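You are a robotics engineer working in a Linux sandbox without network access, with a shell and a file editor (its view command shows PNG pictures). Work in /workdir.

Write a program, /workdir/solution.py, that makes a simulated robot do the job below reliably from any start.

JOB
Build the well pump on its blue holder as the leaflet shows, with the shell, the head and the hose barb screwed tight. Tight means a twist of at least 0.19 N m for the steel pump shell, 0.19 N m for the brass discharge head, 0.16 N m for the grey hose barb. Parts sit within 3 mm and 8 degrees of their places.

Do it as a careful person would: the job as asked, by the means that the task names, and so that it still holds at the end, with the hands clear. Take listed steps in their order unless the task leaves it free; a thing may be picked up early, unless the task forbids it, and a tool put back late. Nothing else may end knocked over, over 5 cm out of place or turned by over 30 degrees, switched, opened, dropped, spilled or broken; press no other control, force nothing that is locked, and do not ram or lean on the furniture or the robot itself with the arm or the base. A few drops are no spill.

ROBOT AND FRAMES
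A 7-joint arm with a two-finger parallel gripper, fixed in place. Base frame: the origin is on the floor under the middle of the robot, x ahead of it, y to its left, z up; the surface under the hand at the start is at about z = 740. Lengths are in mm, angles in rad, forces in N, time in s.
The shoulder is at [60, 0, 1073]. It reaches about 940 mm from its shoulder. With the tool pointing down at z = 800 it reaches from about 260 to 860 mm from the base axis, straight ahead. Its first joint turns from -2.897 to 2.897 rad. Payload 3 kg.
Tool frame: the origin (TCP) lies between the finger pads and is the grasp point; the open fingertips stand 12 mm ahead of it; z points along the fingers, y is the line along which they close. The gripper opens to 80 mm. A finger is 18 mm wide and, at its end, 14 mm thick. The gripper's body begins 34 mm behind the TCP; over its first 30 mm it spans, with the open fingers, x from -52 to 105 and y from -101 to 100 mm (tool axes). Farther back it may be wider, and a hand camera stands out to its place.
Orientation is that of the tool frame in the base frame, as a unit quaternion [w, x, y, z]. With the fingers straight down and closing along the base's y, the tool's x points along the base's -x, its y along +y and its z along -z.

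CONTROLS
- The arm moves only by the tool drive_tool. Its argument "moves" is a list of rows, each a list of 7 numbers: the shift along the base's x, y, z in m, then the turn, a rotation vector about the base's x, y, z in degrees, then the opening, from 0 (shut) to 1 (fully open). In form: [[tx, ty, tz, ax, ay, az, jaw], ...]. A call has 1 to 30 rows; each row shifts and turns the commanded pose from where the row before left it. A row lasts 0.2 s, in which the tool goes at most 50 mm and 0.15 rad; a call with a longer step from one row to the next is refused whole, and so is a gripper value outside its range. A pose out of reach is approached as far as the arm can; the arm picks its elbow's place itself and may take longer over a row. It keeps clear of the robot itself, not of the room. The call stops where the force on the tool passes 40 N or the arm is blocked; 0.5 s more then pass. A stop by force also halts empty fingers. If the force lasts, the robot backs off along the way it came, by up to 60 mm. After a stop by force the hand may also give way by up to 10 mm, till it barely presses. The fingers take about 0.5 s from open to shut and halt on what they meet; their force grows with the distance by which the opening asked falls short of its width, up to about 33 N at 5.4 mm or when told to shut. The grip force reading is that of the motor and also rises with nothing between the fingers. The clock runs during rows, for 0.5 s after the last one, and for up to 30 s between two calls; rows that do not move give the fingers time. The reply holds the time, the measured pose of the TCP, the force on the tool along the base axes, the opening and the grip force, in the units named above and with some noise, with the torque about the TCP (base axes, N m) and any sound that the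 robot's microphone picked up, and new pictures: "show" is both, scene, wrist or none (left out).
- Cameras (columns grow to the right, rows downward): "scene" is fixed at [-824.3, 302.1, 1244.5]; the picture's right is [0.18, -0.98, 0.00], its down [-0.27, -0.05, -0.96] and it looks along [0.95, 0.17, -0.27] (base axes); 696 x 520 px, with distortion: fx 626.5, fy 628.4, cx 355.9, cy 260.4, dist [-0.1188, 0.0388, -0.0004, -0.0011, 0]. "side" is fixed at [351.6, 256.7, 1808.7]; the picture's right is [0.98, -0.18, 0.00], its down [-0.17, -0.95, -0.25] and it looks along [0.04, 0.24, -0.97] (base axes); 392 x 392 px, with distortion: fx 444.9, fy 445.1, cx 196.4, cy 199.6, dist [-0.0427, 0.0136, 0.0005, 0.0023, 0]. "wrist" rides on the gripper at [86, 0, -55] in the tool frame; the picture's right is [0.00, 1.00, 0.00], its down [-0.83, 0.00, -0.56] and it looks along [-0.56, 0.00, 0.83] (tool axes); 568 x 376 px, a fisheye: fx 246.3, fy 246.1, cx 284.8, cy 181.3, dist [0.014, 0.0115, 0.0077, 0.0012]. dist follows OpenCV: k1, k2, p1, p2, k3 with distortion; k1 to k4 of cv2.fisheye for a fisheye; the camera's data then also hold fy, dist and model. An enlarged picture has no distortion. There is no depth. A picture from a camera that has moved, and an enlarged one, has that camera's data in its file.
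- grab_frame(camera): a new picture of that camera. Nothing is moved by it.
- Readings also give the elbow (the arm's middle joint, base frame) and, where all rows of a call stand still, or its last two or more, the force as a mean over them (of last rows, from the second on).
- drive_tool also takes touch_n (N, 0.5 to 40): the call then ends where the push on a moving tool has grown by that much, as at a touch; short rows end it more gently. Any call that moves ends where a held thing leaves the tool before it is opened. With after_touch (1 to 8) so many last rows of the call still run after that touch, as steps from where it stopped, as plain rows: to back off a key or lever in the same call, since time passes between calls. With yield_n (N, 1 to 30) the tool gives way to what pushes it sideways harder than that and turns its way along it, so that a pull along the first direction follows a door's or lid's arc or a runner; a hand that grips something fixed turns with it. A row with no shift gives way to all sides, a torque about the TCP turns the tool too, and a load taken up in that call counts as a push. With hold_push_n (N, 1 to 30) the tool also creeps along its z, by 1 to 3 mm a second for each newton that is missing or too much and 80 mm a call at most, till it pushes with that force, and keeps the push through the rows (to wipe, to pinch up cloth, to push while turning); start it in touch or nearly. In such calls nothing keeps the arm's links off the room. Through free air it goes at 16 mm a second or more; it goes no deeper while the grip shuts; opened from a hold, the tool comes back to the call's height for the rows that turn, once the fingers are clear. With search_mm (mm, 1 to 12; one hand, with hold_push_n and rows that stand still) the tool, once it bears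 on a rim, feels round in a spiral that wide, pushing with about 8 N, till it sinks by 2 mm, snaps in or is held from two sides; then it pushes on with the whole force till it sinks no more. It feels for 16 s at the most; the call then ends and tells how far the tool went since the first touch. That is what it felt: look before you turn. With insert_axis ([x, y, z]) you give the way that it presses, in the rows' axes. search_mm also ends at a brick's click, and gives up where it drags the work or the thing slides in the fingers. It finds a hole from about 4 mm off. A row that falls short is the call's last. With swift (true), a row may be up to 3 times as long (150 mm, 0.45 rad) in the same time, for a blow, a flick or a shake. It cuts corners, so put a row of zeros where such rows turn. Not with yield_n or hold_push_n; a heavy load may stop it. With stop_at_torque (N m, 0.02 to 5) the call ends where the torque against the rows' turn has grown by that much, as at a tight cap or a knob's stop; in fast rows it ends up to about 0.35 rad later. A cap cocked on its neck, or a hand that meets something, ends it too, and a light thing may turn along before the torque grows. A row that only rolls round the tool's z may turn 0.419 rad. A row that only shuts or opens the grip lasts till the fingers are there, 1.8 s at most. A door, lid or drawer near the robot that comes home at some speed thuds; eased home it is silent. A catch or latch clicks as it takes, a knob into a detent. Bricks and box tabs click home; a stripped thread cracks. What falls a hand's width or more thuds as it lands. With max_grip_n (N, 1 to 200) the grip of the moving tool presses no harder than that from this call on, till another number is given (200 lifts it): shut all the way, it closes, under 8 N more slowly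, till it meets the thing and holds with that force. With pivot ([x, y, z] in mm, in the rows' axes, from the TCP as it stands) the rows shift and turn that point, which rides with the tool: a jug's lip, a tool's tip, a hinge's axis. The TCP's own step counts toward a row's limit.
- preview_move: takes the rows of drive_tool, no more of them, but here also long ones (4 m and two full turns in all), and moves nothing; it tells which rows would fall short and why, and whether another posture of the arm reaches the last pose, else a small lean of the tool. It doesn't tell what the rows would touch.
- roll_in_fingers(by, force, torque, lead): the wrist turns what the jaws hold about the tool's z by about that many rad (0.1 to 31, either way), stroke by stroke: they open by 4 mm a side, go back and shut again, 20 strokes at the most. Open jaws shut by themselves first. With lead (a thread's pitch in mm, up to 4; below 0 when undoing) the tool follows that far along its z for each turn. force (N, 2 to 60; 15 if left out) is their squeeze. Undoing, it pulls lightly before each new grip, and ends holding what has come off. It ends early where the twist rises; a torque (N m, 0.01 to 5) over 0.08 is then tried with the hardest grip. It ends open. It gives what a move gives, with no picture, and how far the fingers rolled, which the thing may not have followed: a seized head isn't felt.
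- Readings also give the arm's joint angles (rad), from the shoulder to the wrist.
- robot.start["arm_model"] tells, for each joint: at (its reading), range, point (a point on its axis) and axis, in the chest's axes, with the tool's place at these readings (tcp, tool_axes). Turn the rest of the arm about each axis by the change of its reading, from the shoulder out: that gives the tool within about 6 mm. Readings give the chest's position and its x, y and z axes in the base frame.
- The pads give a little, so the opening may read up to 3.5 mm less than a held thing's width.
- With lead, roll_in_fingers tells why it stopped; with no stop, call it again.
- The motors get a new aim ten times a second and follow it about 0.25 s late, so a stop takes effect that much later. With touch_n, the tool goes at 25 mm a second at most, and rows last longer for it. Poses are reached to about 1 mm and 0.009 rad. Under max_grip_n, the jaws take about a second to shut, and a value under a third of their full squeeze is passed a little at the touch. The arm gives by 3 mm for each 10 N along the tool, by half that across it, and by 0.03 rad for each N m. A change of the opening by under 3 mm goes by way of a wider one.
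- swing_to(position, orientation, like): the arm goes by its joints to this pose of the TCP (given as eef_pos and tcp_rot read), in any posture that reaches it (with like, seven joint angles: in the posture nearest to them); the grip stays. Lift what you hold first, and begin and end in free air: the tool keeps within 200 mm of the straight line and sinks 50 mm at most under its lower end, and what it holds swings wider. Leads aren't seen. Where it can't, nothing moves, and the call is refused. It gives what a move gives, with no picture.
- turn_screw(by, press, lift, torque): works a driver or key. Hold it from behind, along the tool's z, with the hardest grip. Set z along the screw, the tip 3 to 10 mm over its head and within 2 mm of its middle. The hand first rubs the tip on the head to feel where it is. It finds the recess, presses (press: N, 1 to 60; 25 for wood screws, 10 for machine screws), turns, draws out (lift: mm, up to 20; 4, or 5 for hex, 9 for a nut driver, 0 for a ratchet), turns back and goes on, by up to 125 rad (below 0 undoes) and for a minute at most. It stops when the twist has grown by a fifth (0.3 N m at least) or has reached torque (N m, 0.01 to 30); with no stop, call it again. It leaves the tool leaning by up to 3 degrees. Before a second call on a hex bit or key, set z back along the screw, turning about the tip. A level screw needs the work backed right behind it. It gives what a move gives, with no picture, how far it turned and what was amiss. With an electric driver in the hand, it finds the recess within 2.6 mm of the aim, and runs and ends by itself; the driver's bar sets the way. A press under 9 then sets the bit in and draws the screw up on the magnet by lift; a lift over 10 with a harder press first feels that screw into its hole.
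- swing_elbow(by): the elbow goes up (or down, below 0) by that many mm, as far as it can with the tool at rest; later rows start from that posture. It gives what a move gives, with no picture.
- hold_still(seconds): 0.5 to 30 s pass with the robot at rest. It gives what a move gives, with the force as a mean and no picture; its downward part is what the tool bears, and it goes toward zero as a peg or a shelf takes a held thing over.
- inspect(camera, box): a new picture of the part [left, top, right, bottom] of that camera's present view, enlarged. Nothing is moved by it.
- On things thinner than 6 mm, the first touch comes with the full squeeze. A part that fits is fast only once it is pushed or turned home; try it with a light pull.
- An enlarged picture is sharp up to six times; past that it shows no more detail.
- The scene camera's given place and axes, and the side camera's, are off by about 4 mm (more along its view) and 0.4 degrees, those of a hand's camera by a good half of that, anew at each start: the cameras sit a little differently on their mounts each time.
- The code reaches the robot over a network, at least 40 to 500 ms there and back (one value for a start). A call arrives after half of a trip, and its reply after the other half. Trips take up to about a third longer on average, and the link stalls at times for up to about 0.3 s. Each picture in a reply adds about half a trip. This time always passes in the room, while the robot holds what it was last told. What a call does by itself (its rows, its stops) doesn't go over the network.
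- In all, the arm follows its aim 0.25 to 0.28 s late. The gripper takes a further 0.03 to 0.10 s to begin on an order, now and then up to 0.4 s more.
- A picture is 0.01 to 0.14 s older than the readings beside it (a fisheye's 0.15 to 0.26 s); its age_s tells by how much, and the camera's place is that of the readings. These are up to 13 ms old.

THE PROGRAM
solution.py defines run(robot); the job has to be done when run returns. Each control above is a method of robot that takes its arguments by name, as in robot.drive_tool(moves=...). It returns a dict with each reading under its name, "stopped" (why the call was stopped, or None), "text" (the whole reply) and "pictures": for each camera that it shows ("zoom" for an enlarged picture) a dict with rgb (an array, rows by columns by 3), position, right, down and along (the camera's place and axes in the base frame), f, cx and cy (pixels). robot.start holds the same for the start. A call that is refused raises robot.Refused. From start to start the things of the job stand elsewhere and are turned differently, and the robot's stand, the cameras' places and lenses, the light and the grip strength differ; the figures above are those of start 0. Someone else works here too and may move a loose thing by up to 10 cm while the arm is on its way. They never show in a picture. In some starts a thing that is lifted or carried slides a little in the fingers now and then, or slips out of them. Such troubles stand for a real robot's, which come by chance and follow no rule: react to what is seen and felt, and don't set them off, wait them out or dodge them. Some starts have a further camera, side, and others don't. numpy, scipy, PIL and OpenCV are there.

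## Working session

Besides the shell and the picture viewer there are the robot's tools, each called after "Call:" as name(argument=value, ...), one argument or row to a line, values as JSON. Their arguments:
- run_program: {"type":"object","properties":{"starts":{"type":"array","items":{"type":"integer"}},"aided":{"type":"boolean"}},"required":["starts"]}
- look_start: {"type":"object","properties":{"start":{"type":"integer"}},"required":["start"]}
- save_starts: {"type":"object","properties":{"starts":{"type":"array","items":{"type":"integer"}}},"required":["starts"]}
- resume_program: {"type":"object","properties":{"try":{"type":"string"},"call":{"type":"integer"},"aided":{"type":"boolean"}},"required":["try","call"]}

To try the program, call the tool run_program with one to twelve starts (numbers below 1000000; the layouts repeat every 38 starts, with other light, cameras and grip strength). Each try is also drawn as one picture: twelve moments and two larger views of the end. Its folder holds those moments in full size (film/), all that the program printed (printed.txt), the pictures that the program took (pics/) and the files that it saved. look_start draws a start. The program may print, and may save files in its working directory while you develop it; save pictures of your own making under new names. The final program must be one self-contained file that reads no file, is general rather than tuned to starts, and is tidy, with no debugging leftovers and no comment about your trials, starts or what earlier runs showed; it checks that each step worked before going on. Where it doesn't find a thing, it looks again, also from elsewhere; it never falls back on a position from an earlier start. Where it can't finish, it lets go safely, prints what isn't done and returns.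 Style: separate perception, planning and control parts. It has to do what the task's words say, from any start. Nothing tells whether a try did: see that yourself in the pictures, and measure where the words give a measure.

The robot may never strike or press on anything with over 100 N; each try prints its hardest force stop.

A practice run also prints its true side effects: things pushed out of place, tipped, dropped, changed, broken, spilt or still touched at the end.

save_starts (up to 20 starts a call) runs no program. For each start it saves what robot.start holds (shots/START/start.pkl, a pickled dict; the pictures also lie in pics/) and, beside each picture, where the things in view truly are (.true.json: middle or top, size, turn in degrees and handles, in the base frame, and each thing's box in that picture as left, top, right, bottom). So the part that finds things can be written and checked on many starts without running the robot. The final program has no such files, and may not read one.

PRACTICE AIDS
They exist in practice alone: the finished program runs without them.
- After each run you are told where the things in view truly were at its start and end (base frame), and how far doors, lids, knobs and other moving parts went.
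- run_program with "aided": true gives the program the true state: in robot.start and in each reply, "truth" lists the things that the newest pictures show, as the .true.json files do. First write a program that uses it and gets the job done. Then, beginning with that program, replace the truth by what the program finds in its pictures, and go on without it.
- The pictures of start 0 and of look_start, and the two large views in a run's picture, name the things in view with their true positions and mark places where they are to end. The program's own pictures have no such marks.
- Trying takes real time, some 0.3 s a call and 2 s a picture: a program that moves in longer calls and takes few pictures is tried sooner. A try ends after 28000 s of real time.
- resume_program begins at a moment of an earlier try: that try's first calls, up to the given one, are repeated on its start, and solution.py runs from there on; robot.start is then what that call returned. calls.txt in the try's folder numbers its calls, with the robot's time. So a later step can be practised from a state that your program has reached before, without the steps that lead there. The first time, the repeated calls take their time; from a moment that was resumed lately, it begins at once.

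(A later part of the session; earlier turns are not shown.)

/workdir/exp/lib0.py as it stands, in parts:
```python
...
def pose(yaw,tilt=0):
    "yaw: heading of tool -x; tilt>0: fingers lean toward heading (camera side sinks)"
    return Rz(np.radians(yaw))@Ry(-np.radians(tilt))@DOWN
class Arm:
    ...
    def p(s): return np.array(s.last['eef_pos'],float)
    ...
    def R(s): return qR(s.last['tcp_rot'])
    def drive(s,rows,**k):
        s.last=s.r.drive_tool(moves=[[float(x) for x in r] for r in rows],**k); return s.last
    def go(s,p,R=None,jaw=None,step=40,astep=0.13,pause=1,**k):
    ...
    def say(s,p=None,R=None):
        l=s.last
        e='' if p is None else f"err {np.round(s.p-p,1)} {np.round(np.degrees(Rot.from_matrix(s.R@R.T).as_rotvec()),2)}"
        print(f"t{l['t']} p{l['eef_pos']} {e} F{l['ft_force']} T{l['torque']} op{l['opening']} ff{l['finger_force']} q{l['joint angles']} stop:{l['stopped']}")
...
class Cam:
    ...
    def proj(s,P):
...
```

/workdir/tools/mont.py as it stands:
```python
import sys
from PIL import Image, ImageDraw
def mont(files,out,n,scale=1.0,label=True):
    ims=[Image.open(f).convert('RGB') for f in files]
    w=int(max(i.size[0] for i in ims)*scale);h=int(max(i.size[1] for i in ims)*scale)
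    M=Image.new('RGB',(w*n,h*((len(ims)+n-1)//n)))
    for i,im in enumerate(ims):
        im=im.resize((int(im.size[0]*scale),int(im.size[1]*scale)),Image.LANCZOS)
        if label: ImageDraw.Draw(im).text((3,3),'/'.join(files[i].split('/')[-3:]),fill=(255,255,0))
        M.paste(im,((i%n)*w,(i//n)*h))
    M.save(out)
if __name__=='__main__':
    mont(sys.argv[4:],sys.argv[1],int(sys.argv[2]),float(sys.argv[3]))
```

Call:
run_program(
  starts=[10],
  aided=true,
)

```text
start 10: the program ran to its end; ended at 27 s after 43 calls; force stops 0; side effects: none; picture: runs/004_start10/film.png
truly, at the start (base frame, mm): intake screen middle [564.0, 541.0, 751.0], turned -106.0 degrees; cream impeller middle [142.0, 591.0, 750.0], turned 176.0 degrees; black diffuser middle [62.0, 346.0, 752.0], turned 171.0 degrees; cream impeller middle [475.0, 516.0, 750.0], turned 20.0 degrees; black diffuser middle [134.0, 318.0, 752.0], turned 179.0 degrees; cream impeller middle [72.0, 427.0, 750.0], turned -60.0 degrees; black diffuser middle [75.0, 527.0, 752.0], turned 45.0 degrees; cream impeller middle [203.0, 561.0, 750.0], turned 72.0 degrees; black diffuser middle [217.0, 442.0, 752.0], turned -87.0 degrees; green top bearing middle [434.0, 443.0, 750.0], turned -3.0 degrees; orange check poppet middle [411.0, 627.0, 752.0], turned 16.0 degrees; steel pump shell middle [595.0, 672.0, 794.0], turned 157.0 degrees; brass discharge head middle [347.0, 356.0, 762.0], turned -176.0 degrees; grey hose barb middle [323.0, 652.0, 762.0], turned -142.0 degrees
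truly, at the end (base frame, mm): intake screen middle [564.0, 541.0, 751.0], turned -106.0 degrees; cream impeller middle [142.0, 591.0, 750.0], turned 176.0 degrees; black diffuser middle [62.0, 346.0, 752.0], turned 171.0 degrees; cream impeller middle [475.0, 516.0, 750.0], turned 20.0 degrees; black diffuser middle [134.0, 318.0, 752.0], turned 179.0 degrees; cream impeller middle [72.0, 427.0, 750.0], turned -60.0 degrees; black diffuser middle [75.0, 527.0, 752.0], turned 45.0 degrees; cream impeller middle [203.0, 561.0, 750.0], turned 72.0 degrees; black diffuser middle [217.0, 442.0, 752.0], turned -87.0 degrees; green top bearing middle [434.0, 443.0, 750.0], turned -3.0 degrees; orange check poppet middle [411.0, 627.0, 752.0], turned 16.0 degrees; steel pump shell middle [595.0, 672.0, 794.0], turned 157.0 degrees; brass discharge head middle [347.0, 356.0, 762.0], turned -176.0 degrees; grey hose barb middle [323.0, 652.0, 762.0], turned -142.0 degrees; well pump leaflet middle [294.0, 814.0, 873.0], turned 6.0 degrees; long copper riser middle [708.0, 574.0, 782.0], turned 0.0 degrees
866, -0.001]
ft_force: [-0.5, 1.0, 0.2]
torque: [0.03, 0.0, 0.03]
opening: 80.2
finger_force: 0.1
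joint angles: [0.663, 0.255, 0.511, 1.96, -0.152, 0.967, 0.201]
elbow: [152.6, 126.9, 1358.6]
joints allow a turn about the tool's z of: [1.92, -4.363]
chest position: [-0.0, 0.1, 1072.9]
chest axes: [[1.0, 0.0001, 0.0], [-0.0001, 1.0, 0.0], [0.0, 0.0, 1.0]]
t4.4 p[306.8, 547.4, 1000.0] err [-0.2  0.4  0. ] [ 0.17 -0.3   0.  ] F[0.4, -0.5, 0.0] T[0.0, -0.01, 0.01] op80.2 ff0.0 q[0.665, 0.255, 0.511, 1.965, -0.155, 0.953, 0.206] stop:None
t5.3 p[307.6, 546.7, 999.4] err [ 0.6 -0.3 -0.6] [-0.16  0.04  0.  ] F[-0.3, 0.8, -0.1] T[0.0, 0.04, 0.03] op80.2 ff0.1 q[0.663, 0.26, 0.511, 1.958, -0.154, 0.962, 0.202] stop:None
2.3278675079345703
5.40 times; it has an f, cx and cy of its own ['stopped', 'text', '5.40 times; it has an f, cx and cy of its own', 'truth', 'pictures']
10.746377229690552
t9.8 p[307.5, 547.9, 959.9] err [ 0.5  0.9 -0.1] [ 0.09 -0.4  -0.07] F[0.4, 0.1, 1.0] T[-0.02, 0.05, 0.03] op80.2 ff0.1 q[0.876, 0.291, 0.286, 1.998, -0.113, 0.862, 1.977] stop:None
t10.8 p[307.0, 546.4, 960.1] err [ 0.  -0.6  0.1] [ 0.04  0.11 -0.07] F[0.3, -0.1, 0.0] T[0.0, 0.0, 0.01] op80.2 ff0.1 q[0.871, 0.29, 0.288, 2.0, -0.103, 0.866, 1.967] stop:None
t14.8 p[307.1, 546.2, 960.1] err [ 0.1 -0.8  0.1] [-0.09  0.21  0.13] F[1.1, -0.4, 0.2] T[0.0, -0.05, -0.01] op80.2 ff0.1 q[0.682, 0.314, 0.49, 1.997, -0.188, 0.878, 0.449] stop:None
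t15.7 p[306.7, 547.1, 959.8] err [-0.3  0.1 -0.2] [ 0.3  -0.12  0.13] F[0.6, 0.1, 2.0] T[-0.02, 0.02, -0.02] op80.2 ff0.0 q[0.684, 0.312, 0.489, 2.0, -0.192, 0.866, 0.456] stop:None
t19.8 p[306.5, 547.4, 959.0] err [-0.5  0.4 -1. ] [-0.02 -0.36 -0.07] F[-0.1, 0.0, 1.0] T[0.03, 0.03, -0.02] op80.2 ff0.1 q[0.48, 0.365, 0.712, 1.991, -0.314, 0.89, -1.031] stop:None
t20.9 p[306.4, 545.9, 960.2] err [-0.6 -1.1  0.2] [ 0.36 -0.02 -0.18] F[-0.2, 0.2, 0.2] T[0.0, 0.0, 0.02] op80.2 ff0.1 q[0.469, 0.358, 0.717, 2.0, -0.3, 0.883, -1.04] stop:None
t23.1 p[307.7, 547.3, 960.0] err [0.7 0.3 0. ] [-0.17  0.19  0.  ] F[-0.6, -0.2, 0.9] T[-0.01, 0.01, -0.01] op0.0 ff19.1 q[0.473, 0.367, 0.716, 1.988, -0.302, 0.894, -1.042] stop:None
t26.7 p[306.8, 546.8, 960.2] err [-0.2 -0.2  0.2] [ 0.05 -0.11  0.03] F[-0.4, 0.4, 0.0] T[0.01, 0.02, 0.02] op0.0 ff19.7 q[0.689, 0.314, 0.482, 1.997, -0.19, 0.873, 0.454] stop:None
would fall short: row 1 (row 1: the arm is stretched; short by 146.0 mm and 0.0 rad; no clear posture reaches the last pose from here)
40.715306758880615
```

```bash
cd /workdir; head -8 runs/004_start10/printed.txt; ls runs/004_start10/pics/*zoom.png; python3 tools/mont.py /tmp/a.png 4 0.72 runs/004_start10/pics/*zoom.png
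```

```text
t3.4 p[306.9, 546.1, 1001.1] err [-0.1 -0.9  1.1] [-0.21  0.14  0.1 ] F[-0.5, 1.0, 0.2] T[0.03, 0.0, 0.03] op80.2 ff0.1 q[0.663, 0.255, 0.511, 1.96, -0.152, 0.967, 0.201] stop:None
t: 3.4
eef_pos: [306.9, 546.1, 1001.1]
tcp_rot: [-0.002, -0.501, 0.866, -0.001]
ft_force: [-0.5, 1.0, 0.2]
torque: [0.03, 0.0, 0.03]
opening: 80.2
finger_force: 0.1
runs/004_start10/pics/005_zoom.png
runs/004_start10/pics/007_zoom.png
runs/004_start10/pics/009_zoom.png
runs/004_start10/pics/011_zoom.png
runs/004_start10/pics/015_zoom.png
runs/004_start10/pics/017_zoom.png
runs/004_start10/pics/019_zoom.png
runs/004_start10/pics/023_zoom.png
runs/004_start10/pics/025_zoom.png
runs/004_start10/pics/027_zoom.png
runs/004_start10/pics/032_zoom.png
runs/004_start10/pics/034_zoom.png
runs/004_start10/pics/036_zoom.png
runs/004_start10/pics/039_zoom.png
runs/004_start10/pics/042_zoom.png
runs/004_start10/pics/044_zoom.png
```

View /tmp/a.png

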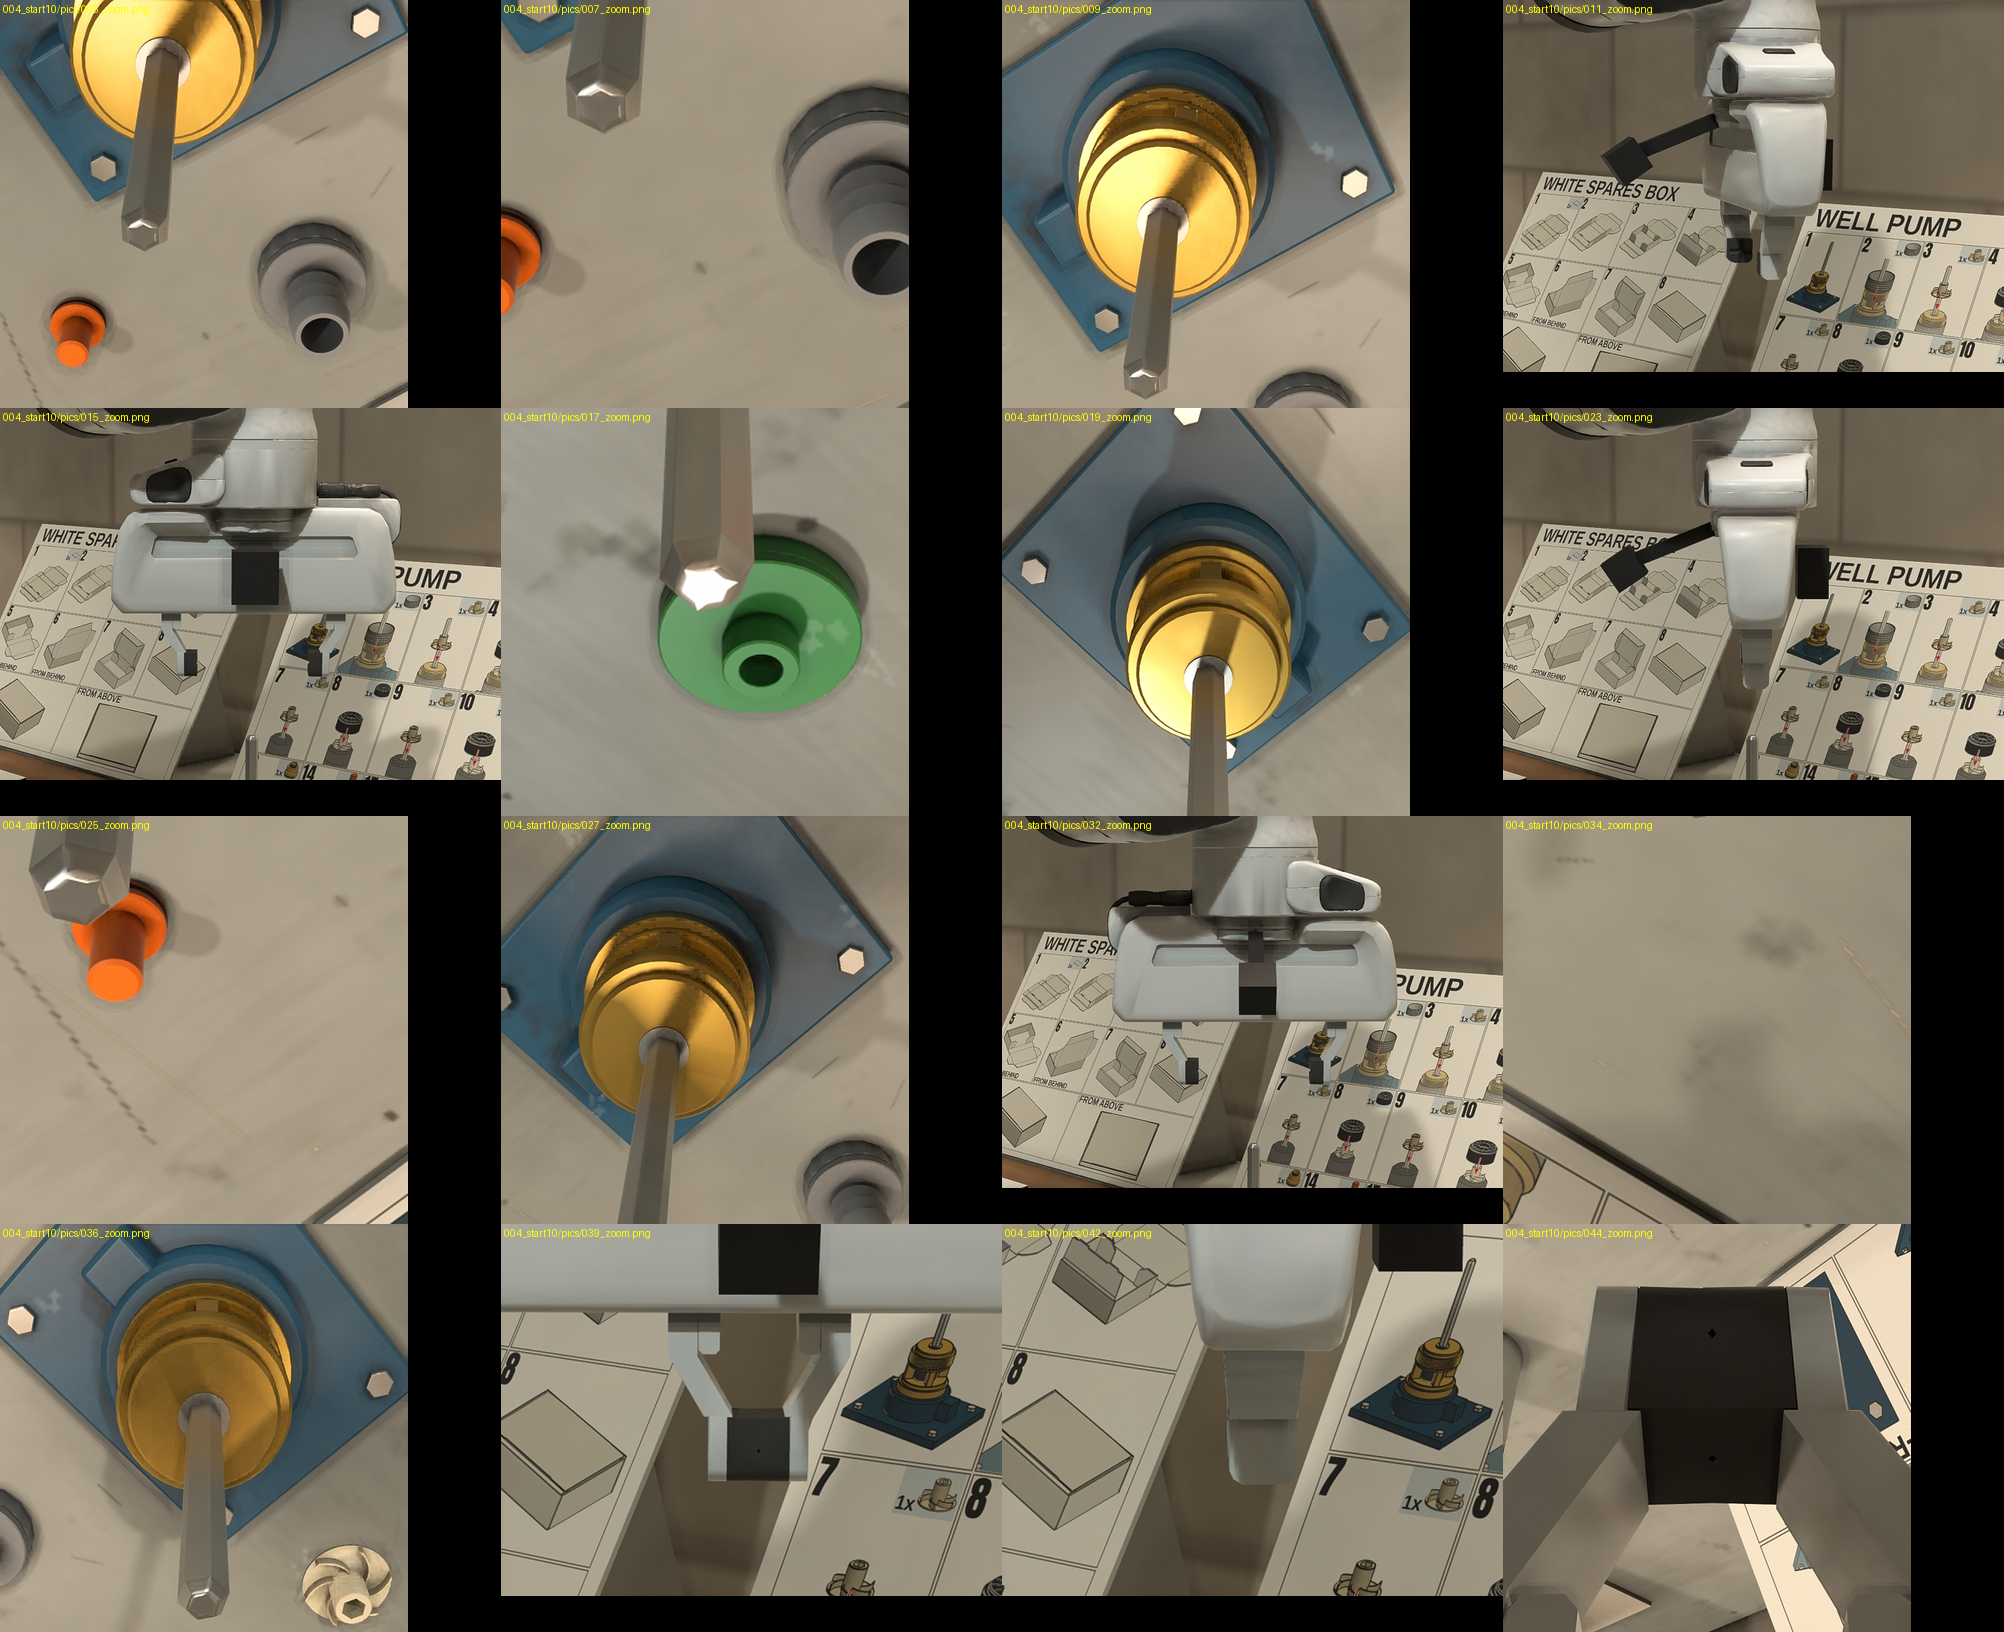

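```bash
cd /workdir; cat >> exp/lib0.py <<'E'
CAMP=np.array([86,0,-55.]); CAMR=np.array([[0,1,0],[-.8267,0,-.5627],[-.5627,0,.8267]])
def wcam(p,R):
    A=CAMR@R.T
    return Cam(dict(position=p+R@CAMP,right=A[0],down=A[1],along=A[2],f=246.3,fy=246.1,cx=284.8,cy=181.3,dist=[0.014,0.0115,0.0077,0.0012],model='fisheye'))
def wz(a,P,rad):
    c=wcam(a.p,a.R); u,v=c.proj(P); h=max(20,246*rad/np.linalg.norm(c.p-P))
    return a.r.inspect(camera='wrist',box=[int(max(0,u-h)),int(max(0,v-h)),int(min(568,u+h)),int(min(376,v+h))])
E
cat exp/lib0.py - > solution.py <<'E'
def run(robot):
    a=Arm(robot); H=np.array([310,546.])
    a.go([*H,940],pose(60),show='none'); 
    log=[]
    def step(d,n=1,pic=False):
        p0=a.p;R0=a.R
        a.drive([[*(np.array(d[:3])/1000),*d[3:],1]]+[[0]*6+[1]]*n,show='none')
        print(d,'moved',np.round(a.p-p0,1),np.round(np.degrees(Rot.from_matrix(a.R@R0.T).as_rotvec()),2),a.last['joint angles'],a.last['ft_force'])
        if pic: wz(a,np.array([*H,850]),70)
    for i in range(4): step([0,0,0,0,0,0],pic=i<2)
    for d in [.5,.5,.5,.5,-.5,-.5,-.5,-.5,.2,.2,.2,.2]: step([d,0,0,0,0,0],pic=abs(d)>.3)
    for d in [.5,.5,.5,-.5,-.5,-.5]: step([0,d,0,0,0,0])
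    for d in [-2,-2,-2,-2,2,2,2,2]: step([0,0,d,0,0,0])
    for d in [.2,.2,.2,-.2,-.2,-.2]: step([0,0,0,d,0,0])
    for i in range(3):
        a.last=robot.hold_still(seconds=2); a.say()
    a.go([*H,1000],show='none')
    T=robot.start['truth']
    for i,yaw in ((0,40),(3,20),(9,30),(10,60),(13,80),(12,20),(8,90)):
        c=np.array(T[i]['centre']); print(T[i])
        a.go([*a.p[:2],960],show='none')
        a.go([c[0],c[1],960],pose(yaw),show='none')
        z=815 if i!=13 else 850
        a.go([c[0],c[1],z],show='none')
        wz(a,c,max(T[i]['size'])*.75)
        if i in (0,3,9,12,8):
            a.go([c[0],c[1],770 if i!=12 else 790],show='none'); wz(a,c,max(T[i]['size'])*.75)
        robot.inspect(camera='scene',box=[int(x) for x in np.r_[Cam(robot.start['pictures']['scene']).proj(c)-30,Cam(robot.start['pictures']['scene']).proj(c)+30]])
E
```

```text
(no output)
```

Call:
run_program(
  starts=[10],
  aided=true,
)

```text
start 10: the program ran to its end; ended at 92 s after 96 calls; force stops 0; side effects: none; picture: runs/005_start10/film.png
truly, at the start (base frame, mm): intake screen middle [564.0, 541.0, 751.0], turned -106.0 degrees; cream impeller middle [142.0, 591.0, 750.0], turned 176.0 degrees; black diffuser middle [62.0, 346.0, 752.0], turned 171.0 degrees; cream impeller middle [475.0, 516.0, 750.0], turned 20.0 degrees; black diffuser middle [134.0, 318.0, 752.0], turned 179.0 degrees; cream impeller middle [72.0, 427.0, 750.0], turned -60.0 degrees; black diffuser middle [75.0, 527.0, 752.0], turned 45.0 degrees; cream impeller middle [203.0, 561.0, 750.0], turned 72.0 degrees; black diffuser middle [217.0, 442.0, 752.0], turned -87.0 degrees; green top bearing middle [434.0, 443.0, 750.0], turned -3.0 degrees; orange check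 poppet middle [411.0, 627.0, 752.0], turned 16.0 degrees; steel pump shell middle [595.0, 672.0, 794.0], turned 157.0 degrees; brass discharge head middle [347.0, 356.0, 762.0], turned -176.0 degrees; grey hose barb middle [323.0, 652.0, 762.0], turned -142.0 degrees
truly, at the end (base frame, mm): intake screen middle [564.0, 541.0, 751.0], turned -106.0 degrees; cream impeller middle [142.0, 591.0, 750.0], turned 176.0 degrees; black diffuser middle [62.0, 346.0, 752.0], turned 171.0 degrees; cream impeller middle [475.0, 516.0, 750.0], turned 20.0 degrees; black diffuser middle [134.0, 318.0, 752.0], turned 179.0 degrees; cream impeller middle [72.0, 427.0, 750.0], turned -60.0 degrees; black diffuser middle [75.0, 527.0, 752.0], turned 45.0 degrees; cream impeller middle [203.0, 561.0, 750.0], turned 72.0 degrees; black diffuser middle [217.0, 442.0, 752.0], turned -87.0 degrees; green top bearing middle [434.0, 443.0, 750.0], turned -3.0 degrees; orange check poppet middle [411.0, 627.0, 752.0], turned 16.0 degrees; steel pump shell middle [595.0, 672.0, 794.0], turned 157.0 degrees; brass discharge head middle [347.0, 356.0, 762.0], turned -176.0 degrees; grey hose barb middle [323.0, 652.0, 762.0], turned -142.0 degrees; blue tape reel middle [-100.0, 403.0, 748.0], turned 0.0 degrees; yellow gasket carton middle [-100.0, 500.0, 749.0], turned 84.0 degrees
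0.0] op80.2 ff0.0 q[0.799, 0.88, 0.33, 1.457, -0.333, 0.866, 0.188] stop:None
{'name': 'grey hose barb', 'centre': [323.0, 652.0, 762.0], 'size': [39.0, 39.0, 45.0], 'yaw': -142.0, 'tilt': 0, 'foot_top_z': [740.0, 785.0]}
t74.7 p[410.1, 625.3, 962.3] err [-0.7  0.2  2.3] [ 0.27 -0.24  0.1 ] F[0.3, 0.2, -0.6] T[-0.01, 0.01, -0.01] op80.2 ff0.0 q[0.768, 0.661, 0.386, 1.438, -0.262, 1.091, 0.152] stop:None
t76.0 p[322.9, 653.4, 957.5] err [-0.1  1.4 -2.5] [-0.01 -0.16  0.1 ] F[-0.6, -1.1, 0.4] T[-0.03, 0.0, 0.01] op80.2 ff0.0 q[0.822, 0.641, 0.466, 1.511, -0.314, 1.063, -0.037] stop:None
t77.4 p[322.7, 651.9, 849.3] err [-0.3 -0.1 -0.7] [ 0.01  0.16 -0.07] F[0.5, -0.5, -0.7] T[0.02, 0.01, -0.02] op80.2 ff0.1 q[0.852, 0.791, 0.41, 1.55, -0.377, 0.881, 0.0] stop:None
{'name': 'brass discharge head', 'centre': [347.0, 356.0, 762.0], 'size': [51.0, 51.0, 44.0], 'yaw': -176.0, 'tilt': 0, 'foot_top_z': [740.0, 784.0]}
t79.0 p[323.7, 652.0, 962.0] err [1.  0.1 2. ] [ 0.01  0.16 -0.  ] F[0.0, -0.5, 0.0] T[0.0, 0.0, -0.01] op80.2 ff0.1 q[0.82, 0.634, 0.466, 1.51, -0.304, 1.072, -0.045] stop:None
t81.6 p[347.6, 358.0, 958.9] err [ 0.6  2.  -1.1] [ 0.09  0.13 -0.08] F[0.8, 0.1, -0.1] T[-0.02, 0.04, 0.0] op80.2 ff0.1 q[0.553, -0.099, 0.342, 2.499, 0.052, 0.738, 0.506] stop:None
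t83.2 p[345.7, 355.7, 815.3] err [-1.3 -0.3  0.3] [-0.13  0.09  0.11] F[-0.6, 0.1, 0.4] T[0.0, -0.02, -0.04] op80.2 ff0.0 q[0.579, 0.278, 0.278, 2.532, -0.215, 0.353, 0.698] stop:None
t84.3 p[346.0, 356.6, 790.4] err [-1.   0.6  0.4] [ 0.02 -0.11 -0.  ] F[-0.1, -1.0, 0.6] T[0.02, 0.03, 0.0] op80.2 ff0.0 q[0.614, 0.353, 0.232, 2.512, -0.271, 0.297, 0.742] stop:None
{'name': 'black diffuser', 'centre': [217.0, 442.0, 752.0], 'size': [47.0, 47.0, 24.0], 'yaw': -87.0, 'tilt': 0, 'foot_top_z': [740.0, 764.0]}
t86.3 p[348.2, 355.4, 960.5] err [ 2.2 -1.2  0.5] [0. 0. 0.] F[0.7, 0.0, 0.1] T[-0.04, 0.03, 0.0] op80.2 ff0.1 q[0.52, -0.108, 0.372, 2.503, 0.059, 0.742, 0.496] stop:None
t89.1 p[215.7, 440.8, 957.4] err [-1.3 -1.2 -2.6] [0.08 0.08 0.  ] F[-0.5, -0.1, 0.1] T[0.0, 0.01, 0.03] op80.2 ff0.0 q[0.742, -0.079, 0.49, 2.475, 0.054, 0.735, -0.379] stop:None
t90.7 p[217.5, 444.1, 815.7] err [0.5 2.1 0.7] [-0.    0.   -0.16] F[0.1, 0.5, -0.3] T[0.0, 0.05, 0.01] op80.2 ff0.0 q[0.796, 0.318, 0.386, 2.478, -0.319, 0.384, -0.11] stop:None
t92.0 p[216.4, 440.8, 769.4] err [-0.6 -1.2 -0.6] [0. 0. 0.] F[-0.1, 0.3, 0.5] T[0.0, -0.01, 0.03] op80.2 ff0.1 q[0.874, 0.445, 0.279, 2.452, -0.438, 0.283, -0.019] stop:None
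```

```bash
cd /workdir; head -48 runs/005_start10/printed.txt | cut -c1-220; ls runs/005_start10/pics/*zoom.png | xargs -n1 basename | tr '\n' ' '; python3 tools/mont.py /tmp/a.png 5 0.62 $(ls runs/005_start10/pics/*zoom.png | tail -19)
```

```text
t3.4 p[309.4, 544.4, 941.2] err [-0.6 -1.6  1.2] [0.1  0.06 0.  ] F[-0.5, 1.0, 0.2] T[0.03, 0.0, 0.03] op80.2 ff0.1 q[0.677, 0.344, 0.487, 2.012, -0.213, 0.836, 0.236] stop:None
[0, 0, 0, 0, 0, 0] moved [ 0.   0.  -0.2] [0. 0. 0.] [0.677, 0.344, 0.487, 2.012, -0.213, 0.833, 0.236] [0.0, 1.0, 0.1]
[0, 0, 0, 0, 0, 0] moved [0.  0.  0.1] [0. 0. 0.] [0.677, 0.342, 0.487, 2.012, -0.213, 0.833, 0.236] [-0.3, 0.8, 0.3]
[0, 0, 0, 0, 0, 0] moved [0. 0. 0.] [0. 0. 0.] [0.677, 0.342, 0.487, 2.012, -0.213, 0.833, 0.236] [-0.3, 0.5, -0.3]
[0, 0, 0, 0, 0, 0] moved [0. 0. 0.] [0. 0. 0.] [0.677, 0.342, 0.487, 2.012, -0.213, 0.833, 0.236] [-0.1, 0.4, -0.5]
[0.5, 0, 0, 0, 0, 0] moved [0. 0. 0.] [0. 0. 0.] [0.677, 0.342, 0.487, 2.012, -0.213, 0.833, 0.236] [0.7, -0.4, -0.2]
[0.5, 0, 0, 0, 0, 0] moved [ 0.7  0.6 -0.1] [0. 0. 0.] [0.677, 0.346, 0.487, 2.009, -0.213, 0.834, 0.236] [-0.2, 0.3, -0.1]
[0.5, 0, 0, 0, 0, 0] moved [ 1.6 -0.1 -0.9] [0. 0. 0.] [0.677, 0.349, 0.485, 2.007, -0.215, 0.834, 0.236] [-0.1, 1.1, -0.4]
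[0.5, 0, 0, 0, 0, 0] moved [0.  0.1 0.1] [0. 0. 0.] [0.677, 0.349, 0.485, 2.007, -0.215, 0.834, 0.236] [0.4, 0.5, 0.0]
[-0.5, 0, 0, 0, 0, 0] moved [ 0.   0.  -0.1] [0. 0. 0.] [0.677, 0.349, 0.485, 2.007, -0.215, 0.834, 0.236] [0.2, 0.2, 0.2]
[-0.5, 0, 0, 0, 0, 0] moved [-1.5 -0.1  0. ] [0. 0. 0.] [0.677, 0.347, 0.485, 2.009, -0.215, 0.833, 0.237] [0.7, -0.3, -0.2]
[-0.5, 0, 0, 0, 0, 0] moved [ 0.1  0.  -0.1] [0. 0. 0.] [0.677, 0.347, 0.485, 2.009, -0.215, 0.833, 0.237] [-0.2, -0.2, 0.3]
[-0.5, 0, 0, 0, 0, 0] moved [-0.9  0.9  0.1] [0. 0. 0.] [0.679, 0.349, 0.485, 2.009, -0.215, 0.833, 0.239] [0.6, 0.1, -0.2]
[0.2, 0, 0, 0, 0, 0] moved [0. 0. 0.] [0. 0. 0.] [0.679, 0.349, 0.485, 2.009, -0.215, 0.833, 0.239] [-0.2, 0.9, 0.4]
[0.2, 0, 0, 0, 0, 0] moved [ 0.1 -0.1  0. ] [0. 0. 0.] [0.679, 0.349, 0.485, 2.009, -0.215, 0.833, 0.239] [-0.2, -0.4, -1.2]
[0.2, 0, 0, 0, 0, 0] moved [-0.1  0.1  0. ] [0. 0. 0.] [0.679, 0.349, 0.485, 2.009, -0.215, 0.833, 0.239] [-0.8, -0.2, 0.2]
[0.2, 0, 0, 0, 0, 0] moved [ 0.9 -0.9  0. ] [0. 0. 0.] [0.677, 0.347, 0.485, 2.011, -0.215, 0.833, 0.237] [0.5, -0.2, -0.1]
[0, 0.5, 0, 0, 0, 0] moved [-0.1  1.   0.1] [0. 0. 0.] [0.679, 0.349, 0.485, 2.007, -0.215, 0.834, 0.237] [-0.1, 0.3, 1.0]
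[0, 0.5, 0, 0, 0, 0] moved [0.  0.1 0. ] [0. 0. 0.] [0.679, 0.349, 0.485, 2.007, -0.215, 0.834, 0.237] [-0.4, 0.4, -0.4]
[0, 0.5, 0, 0, 0, 0] moved [ 0.   1.2 -0.1] [0. 0. 0.] [0.681, 0.353, 0.485, 2.002, -0.216, 0.836, 0.239] [-0.8, 0.3, 0.8]
[0, -0.5, 0, 0, 0, 0] moved [ 0.  -1.5  0.1] [0. 0. 0.] [0.679, 0.349, 0.485, 2.007, -0.215, 0.834, 0.237] [-0.3, -0.1, 0.0]
[0, -0.5, 0, 0, 0, 0] moved [0. 0. 0.] [0. 0. 0.] [0.679, 0.349, 0.485, 2.007, -0.215, 0.834, 0.237] [-0.1, -0.3, 0.8]
[0, -0.5, 0, 0, 0, 0] moved [ 0.8 -0.7  0.1] [0. 0. 0.] [0.677, 0.347, 0.485, 2.007, -0.215, 0.834, 0.236] [0.2, -0.4, -0.9]
[0, 0, -2, 0, 0, 0] moved [-0.1  0.1 -2.6] [0. 0. 0.] [0.679, 0.353, 0.483, 2.009, -0.218, 0.829, 0.237] [-0.6, -0.1, 0.4]
[0, 0, -2, 0, 0, 0] moved [ 0.2  0.2 -1.8] [0. 0. 0.] [0.679, 0.356, 0.482, 2.011, -0.22, 0.826, 0.239] [-0.4, -0.2, 0.4]
[0, 0, -2, 0, 0, 0] moved [-0.1 -0.2 -2. ] [0. 0. 0.] [0.681, 0.36, 0.482, 2.011, -0.222, 0.82, 0.241] [-0.6, 0.4, -0.1]
[0, 0, -2, 0, 0, 0] moved [-0.6  0.7 -1.9] [0. 0. 0.] [0.682, 0.363, 0.48, 2.011, -0.225, 0.817, 0.244] [-1.2, 0.2, -0.3]
[0, 0, 2, 0, 0, 0] moved [ 0.  -0.2  1.9] [0. 0. 0.] [0.681, 0.36, 0.482, 2.009, -0.223, 0.822, 0.243] [0.5, -0.5, 0.4]
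[0, 0, 2, 0, 0, 0] moved [0.1 0.1 2.1] [0. 0. 0.] [0.681, 0.356, 0.483, 2.009, -0.22, 0.826, 0.241] [-0.5, 0.1, -0.2]
[0, 0, 2, 0, 0, 0] moved [-0.7 -0.8  1.8] [0. 0. 0.] [0.679, 0.351, 0.485, 2.011, -0.216, 0.827, 0.239] [0.3, 0.5, -0.2]
[0, 0, 2, 0, 0, 0] moved [1.  0.9 2. ] [0. 0. 0.] [0.679, 0.349, 0.485, 2.007, -0.215, 0.834, 0.237] [-0.7, -0.5, -0.2]
[0, 0, 0, 0.2, 0, 0] moved [-0.1  0.  -0.1] [0. 0. 0.] [0.679, 0.349, 0.485, 2.007, -0.216, 0.834, 0.237] [-0.8, 0.9, -0.2]
[0, 0, 0, 0.2, 0, 0] moved [0.  0.  0.1] [0. 0. 0.] [0.679, 0.349, 0.485, 2.007, -0.216, 0.834, 0.237] [0.5, 1.0, -0.3]
[0, 0, 0, 0.2, 0, 0] moved [ 0.  -0.1  0.1] [ 0.77  0.05 -0.  ] [0.674, 0.346, 0.487, 2.018, -0.209, 0.815, 0.232] [-0.4, -0.1, -0.6]
[0, 0, 0, -0.2, 0, 0] moved [ 0.1 -0.1 -0.1] [0. 0. 0.] [0.674, 0.346, 0.487, 2.018, -0.209, 0.817, 0.232] [0.3, 0.6, 0.0]
[0, 0, 0, -0.2, 0, 0] moved [ 0.   0.1 -0.1] [-0.82  0.05  0.  ] [0.679, 0.349, 0.485, 2.007, -0.216, 0.834, 0.237] [-0.5, -0.7, 1.0]
[0, 0, 0, -0.2, 0, 0] moved [0.  0.  0.1] [ 0.06 -0.1  -0.  ] [0.679, 0.349, 0.485, 2.007, -0.216, 0.834, 0.237] [-0.5, -0.6, -0.6]
t42.2 p[310.8, 545.7, 939.8]  F[0.9, -0.1, 0.4] T[-0.02, -0.02, -0.04] op80.2 ff0.1 q[0.679, 0.349, 0.485, 2.007, -0.216, 0.834, 0.237] stop:None
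t44.7 p[310.8, 545.7, 939.8]  F[-0.4, 0.3, -1.4] T[0.03, 0.02, 0.03] op80.2 ff0.0 q[0.679, 0.349, 0.485, 2.007, -0.216, 0.834, 0.237] stop:None
t47.3 p[310.8, 545.7, 939.8]  F[-0.4, 1.2, -0.1] T[-0.01, 0.01, 0.0] op80.2 ff0.1 q[0.679, 0.349, 0.485, 2.007, -0.216, 0.834, 0.237] stop:None
t48.5 p[309.8, 546.1, 1001.2] err [-0.2  0.1  1.2] [0. 0. 0.] F[0.2, 0.6, 0.2] T[-0.01, -0.03, 0.03] op80.2 ff0.1 q[0.658, 0.257, 0.513, 1.958, -0.152, 0.962, 0.197] stop:None
{'name': 'intake screen', 'centre': [564.0, 541.0, 751.0], 'size': [53.0, 53.0, 22.0], 'yaw': -106.0, 'tilt': 0, 'foot_top_z': [740.0, 762.0]}
t49.7 p[309.6, 546.4, 959.4] err [-0.2  0.3 -0.6] [-0.06  0.1   0.  ] F[-0.6, 0.7, -0.8] T[0.0, 0.02, 0.02] op80.2 ff0.0 q[0.672, 0.319, 0.497, 1.993, -0.194, 0.874, 0.225] stop:None
t51.8 p[563.3, 539.5, 959.0] err [-0.7 -1.5 -1. ] [ 0.08 -0.22 -0.01] F[-0.3, -0.2, -0.7] T[0.01, 0.0, 0.02] op80.2 ff0.1 q[0.606, 0.73, 0.304, 1.312, -0.225, 1.129, 0.234] stop:None
t53.5 p[563.9, 541.7, 816.3] err [-0.1  0.7  1.3] [0. 0. 0.] F[-0.2, 0.0, -0.5] T[-0.03, -0.01, 0.01] op80.2 ff0.2 q[0.632, 0.935, 0.258, 1.332, -0.269, 0.906, 0.257] stop:None
t54.8 p[563.7, 541.2, 769.2] err [-0.3  0.2 -0.8] [-0.11 -0.04  0.15] F[-0.1, 0.0, 0.9] T[-0.01, 0.01, -0.03] op80.2 ff0.0 q[0.644, 1.023, 0.241, 1.299, -0.279, 0.85, 0.26] stop:None
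{'name': 'cream impeller', 'centre': [475.0, 516.0, 750.0], 'size': [36.0, 36.0, 20.0], 'yaw': 20.0, 'tilt': 0, 'foot_top_z': [740.0, 760.0]}
t56.7 p[566.0, 540.9, 963.2] err [ 2.3 -0.3  3.2] [ 0.11  0.04 -0.15] F[-0.7, -0.2, -0.3] T[-0.01, 0.0, 0.01] op80.2 ff0.1 q[0.616, 0.735, 0.29, 1.292, -0.216, 1.143, 0.225] stop:None
003_zoom.png 006_zoom.png 010_zoom.png 012_zoom.png 015_zoom.png 017_zoom.png 019_zoom.png 021_zoom.png 023_zoom.png 026_zoom.png 064_zoom.png 066_zoom.png 067_zoom.png 072_zoom.png 074_zoom.png 075_zoom.png 080_zoom.png 082_zoom.png 083_zoom.png 088_zoom.png 089_zoom.png 094_zoom.png 095_zoom.png 100_zoom.png 102_zoom.png 103_zoom.png 108_zoom.png 110_zoom.png 111_zoom.png 
```

View /tmp/a.png

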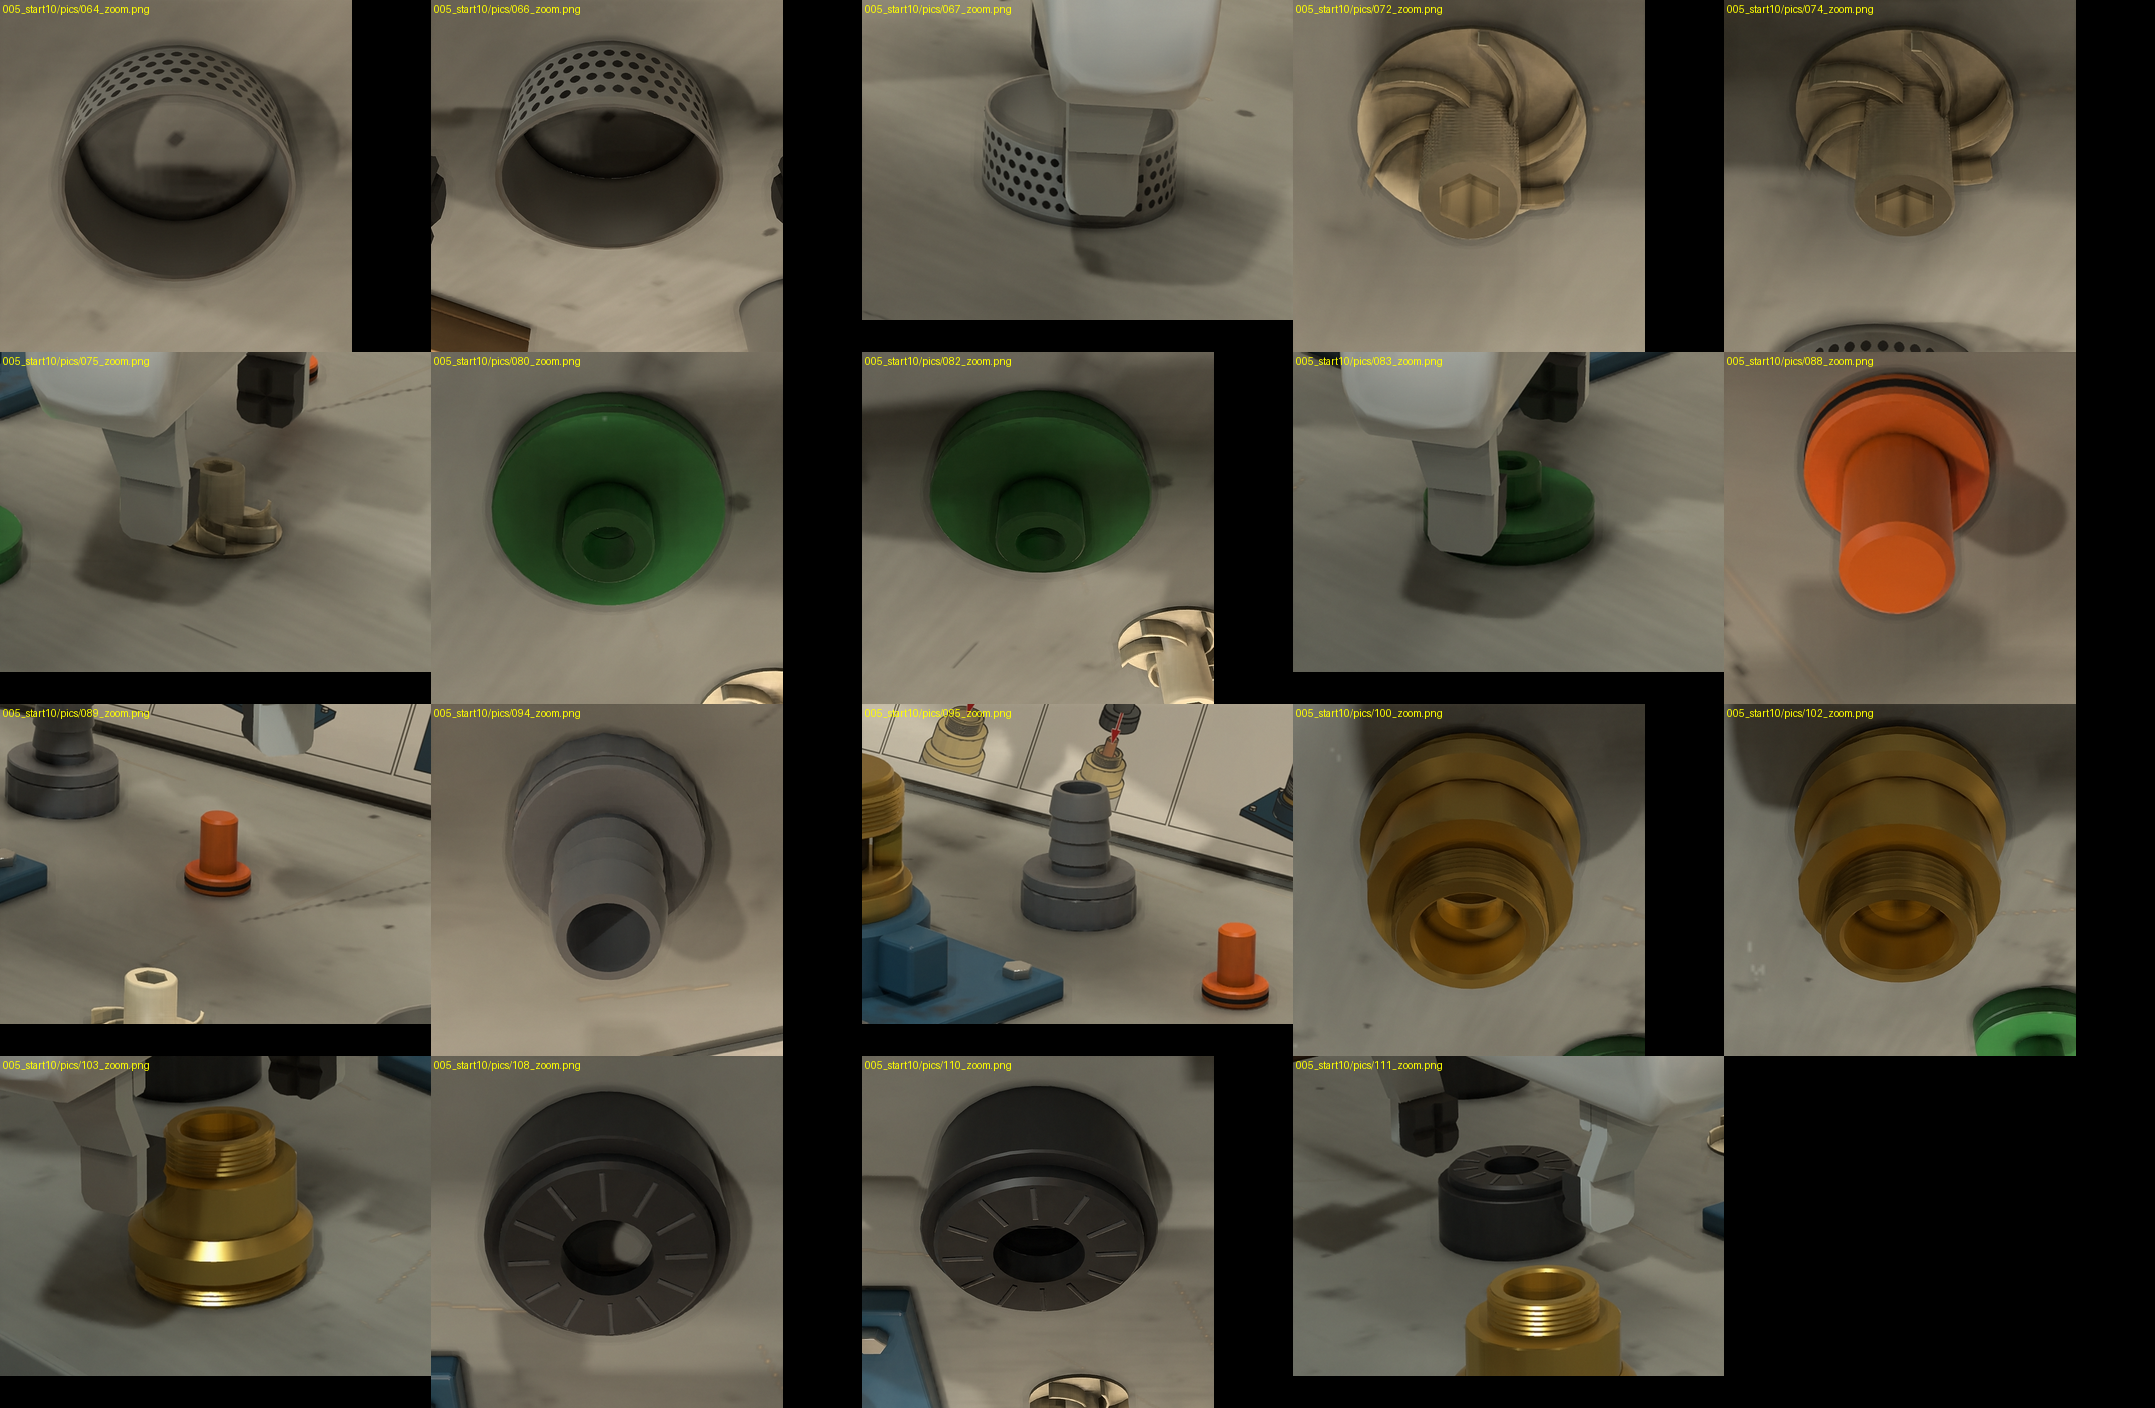

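```bash
cd /workdir; python3 - <<'E'
from PIL import Image, ImageDraw
fs=['009','019','027','036']
M=Image.new('RGB',(568*2*3//2,568*2*3//2))
for i,f in enumerate(fs):
    im=Image.open(f'runs/004_start10/pics/{f}_zoom.png').resize((852,852),Image.LANCZOS)
    M.paste(im,((i%2)*852,(i//2)*852))
M.save('/tmp/a.png')
E
cat runs/004_start10/pics/009_zoom.json; echo; cat runs/004_start10/pics/008_wrist.json
```

```text
{"position": [265.2, 473.7, 1054.1], "right": [-0.8661, 0.4998, -0.0005], "down": [0.4134, 0.717, 0.5612], "along": [0.2809, 0.4859, -0.8277], "f": 1256.8, "cx": 282.6, "cy": 661.7, "age_s": 0.207}
{"position": [265.2, 473.7, 1054.1], "right": [-0.8661, 0.4999, -0.0005], "down": [0.4135, 0.717, 0.5612], "along": [0.2809, 0.486, -0.8276], "f": 246.3, "cx": 284.8, "cy": 181.3, "fy": 246.1, "dist": [0.014, 0.0115, 0.0077, 0.0012], "model": "fisheye", "age_s": 0.206}
```

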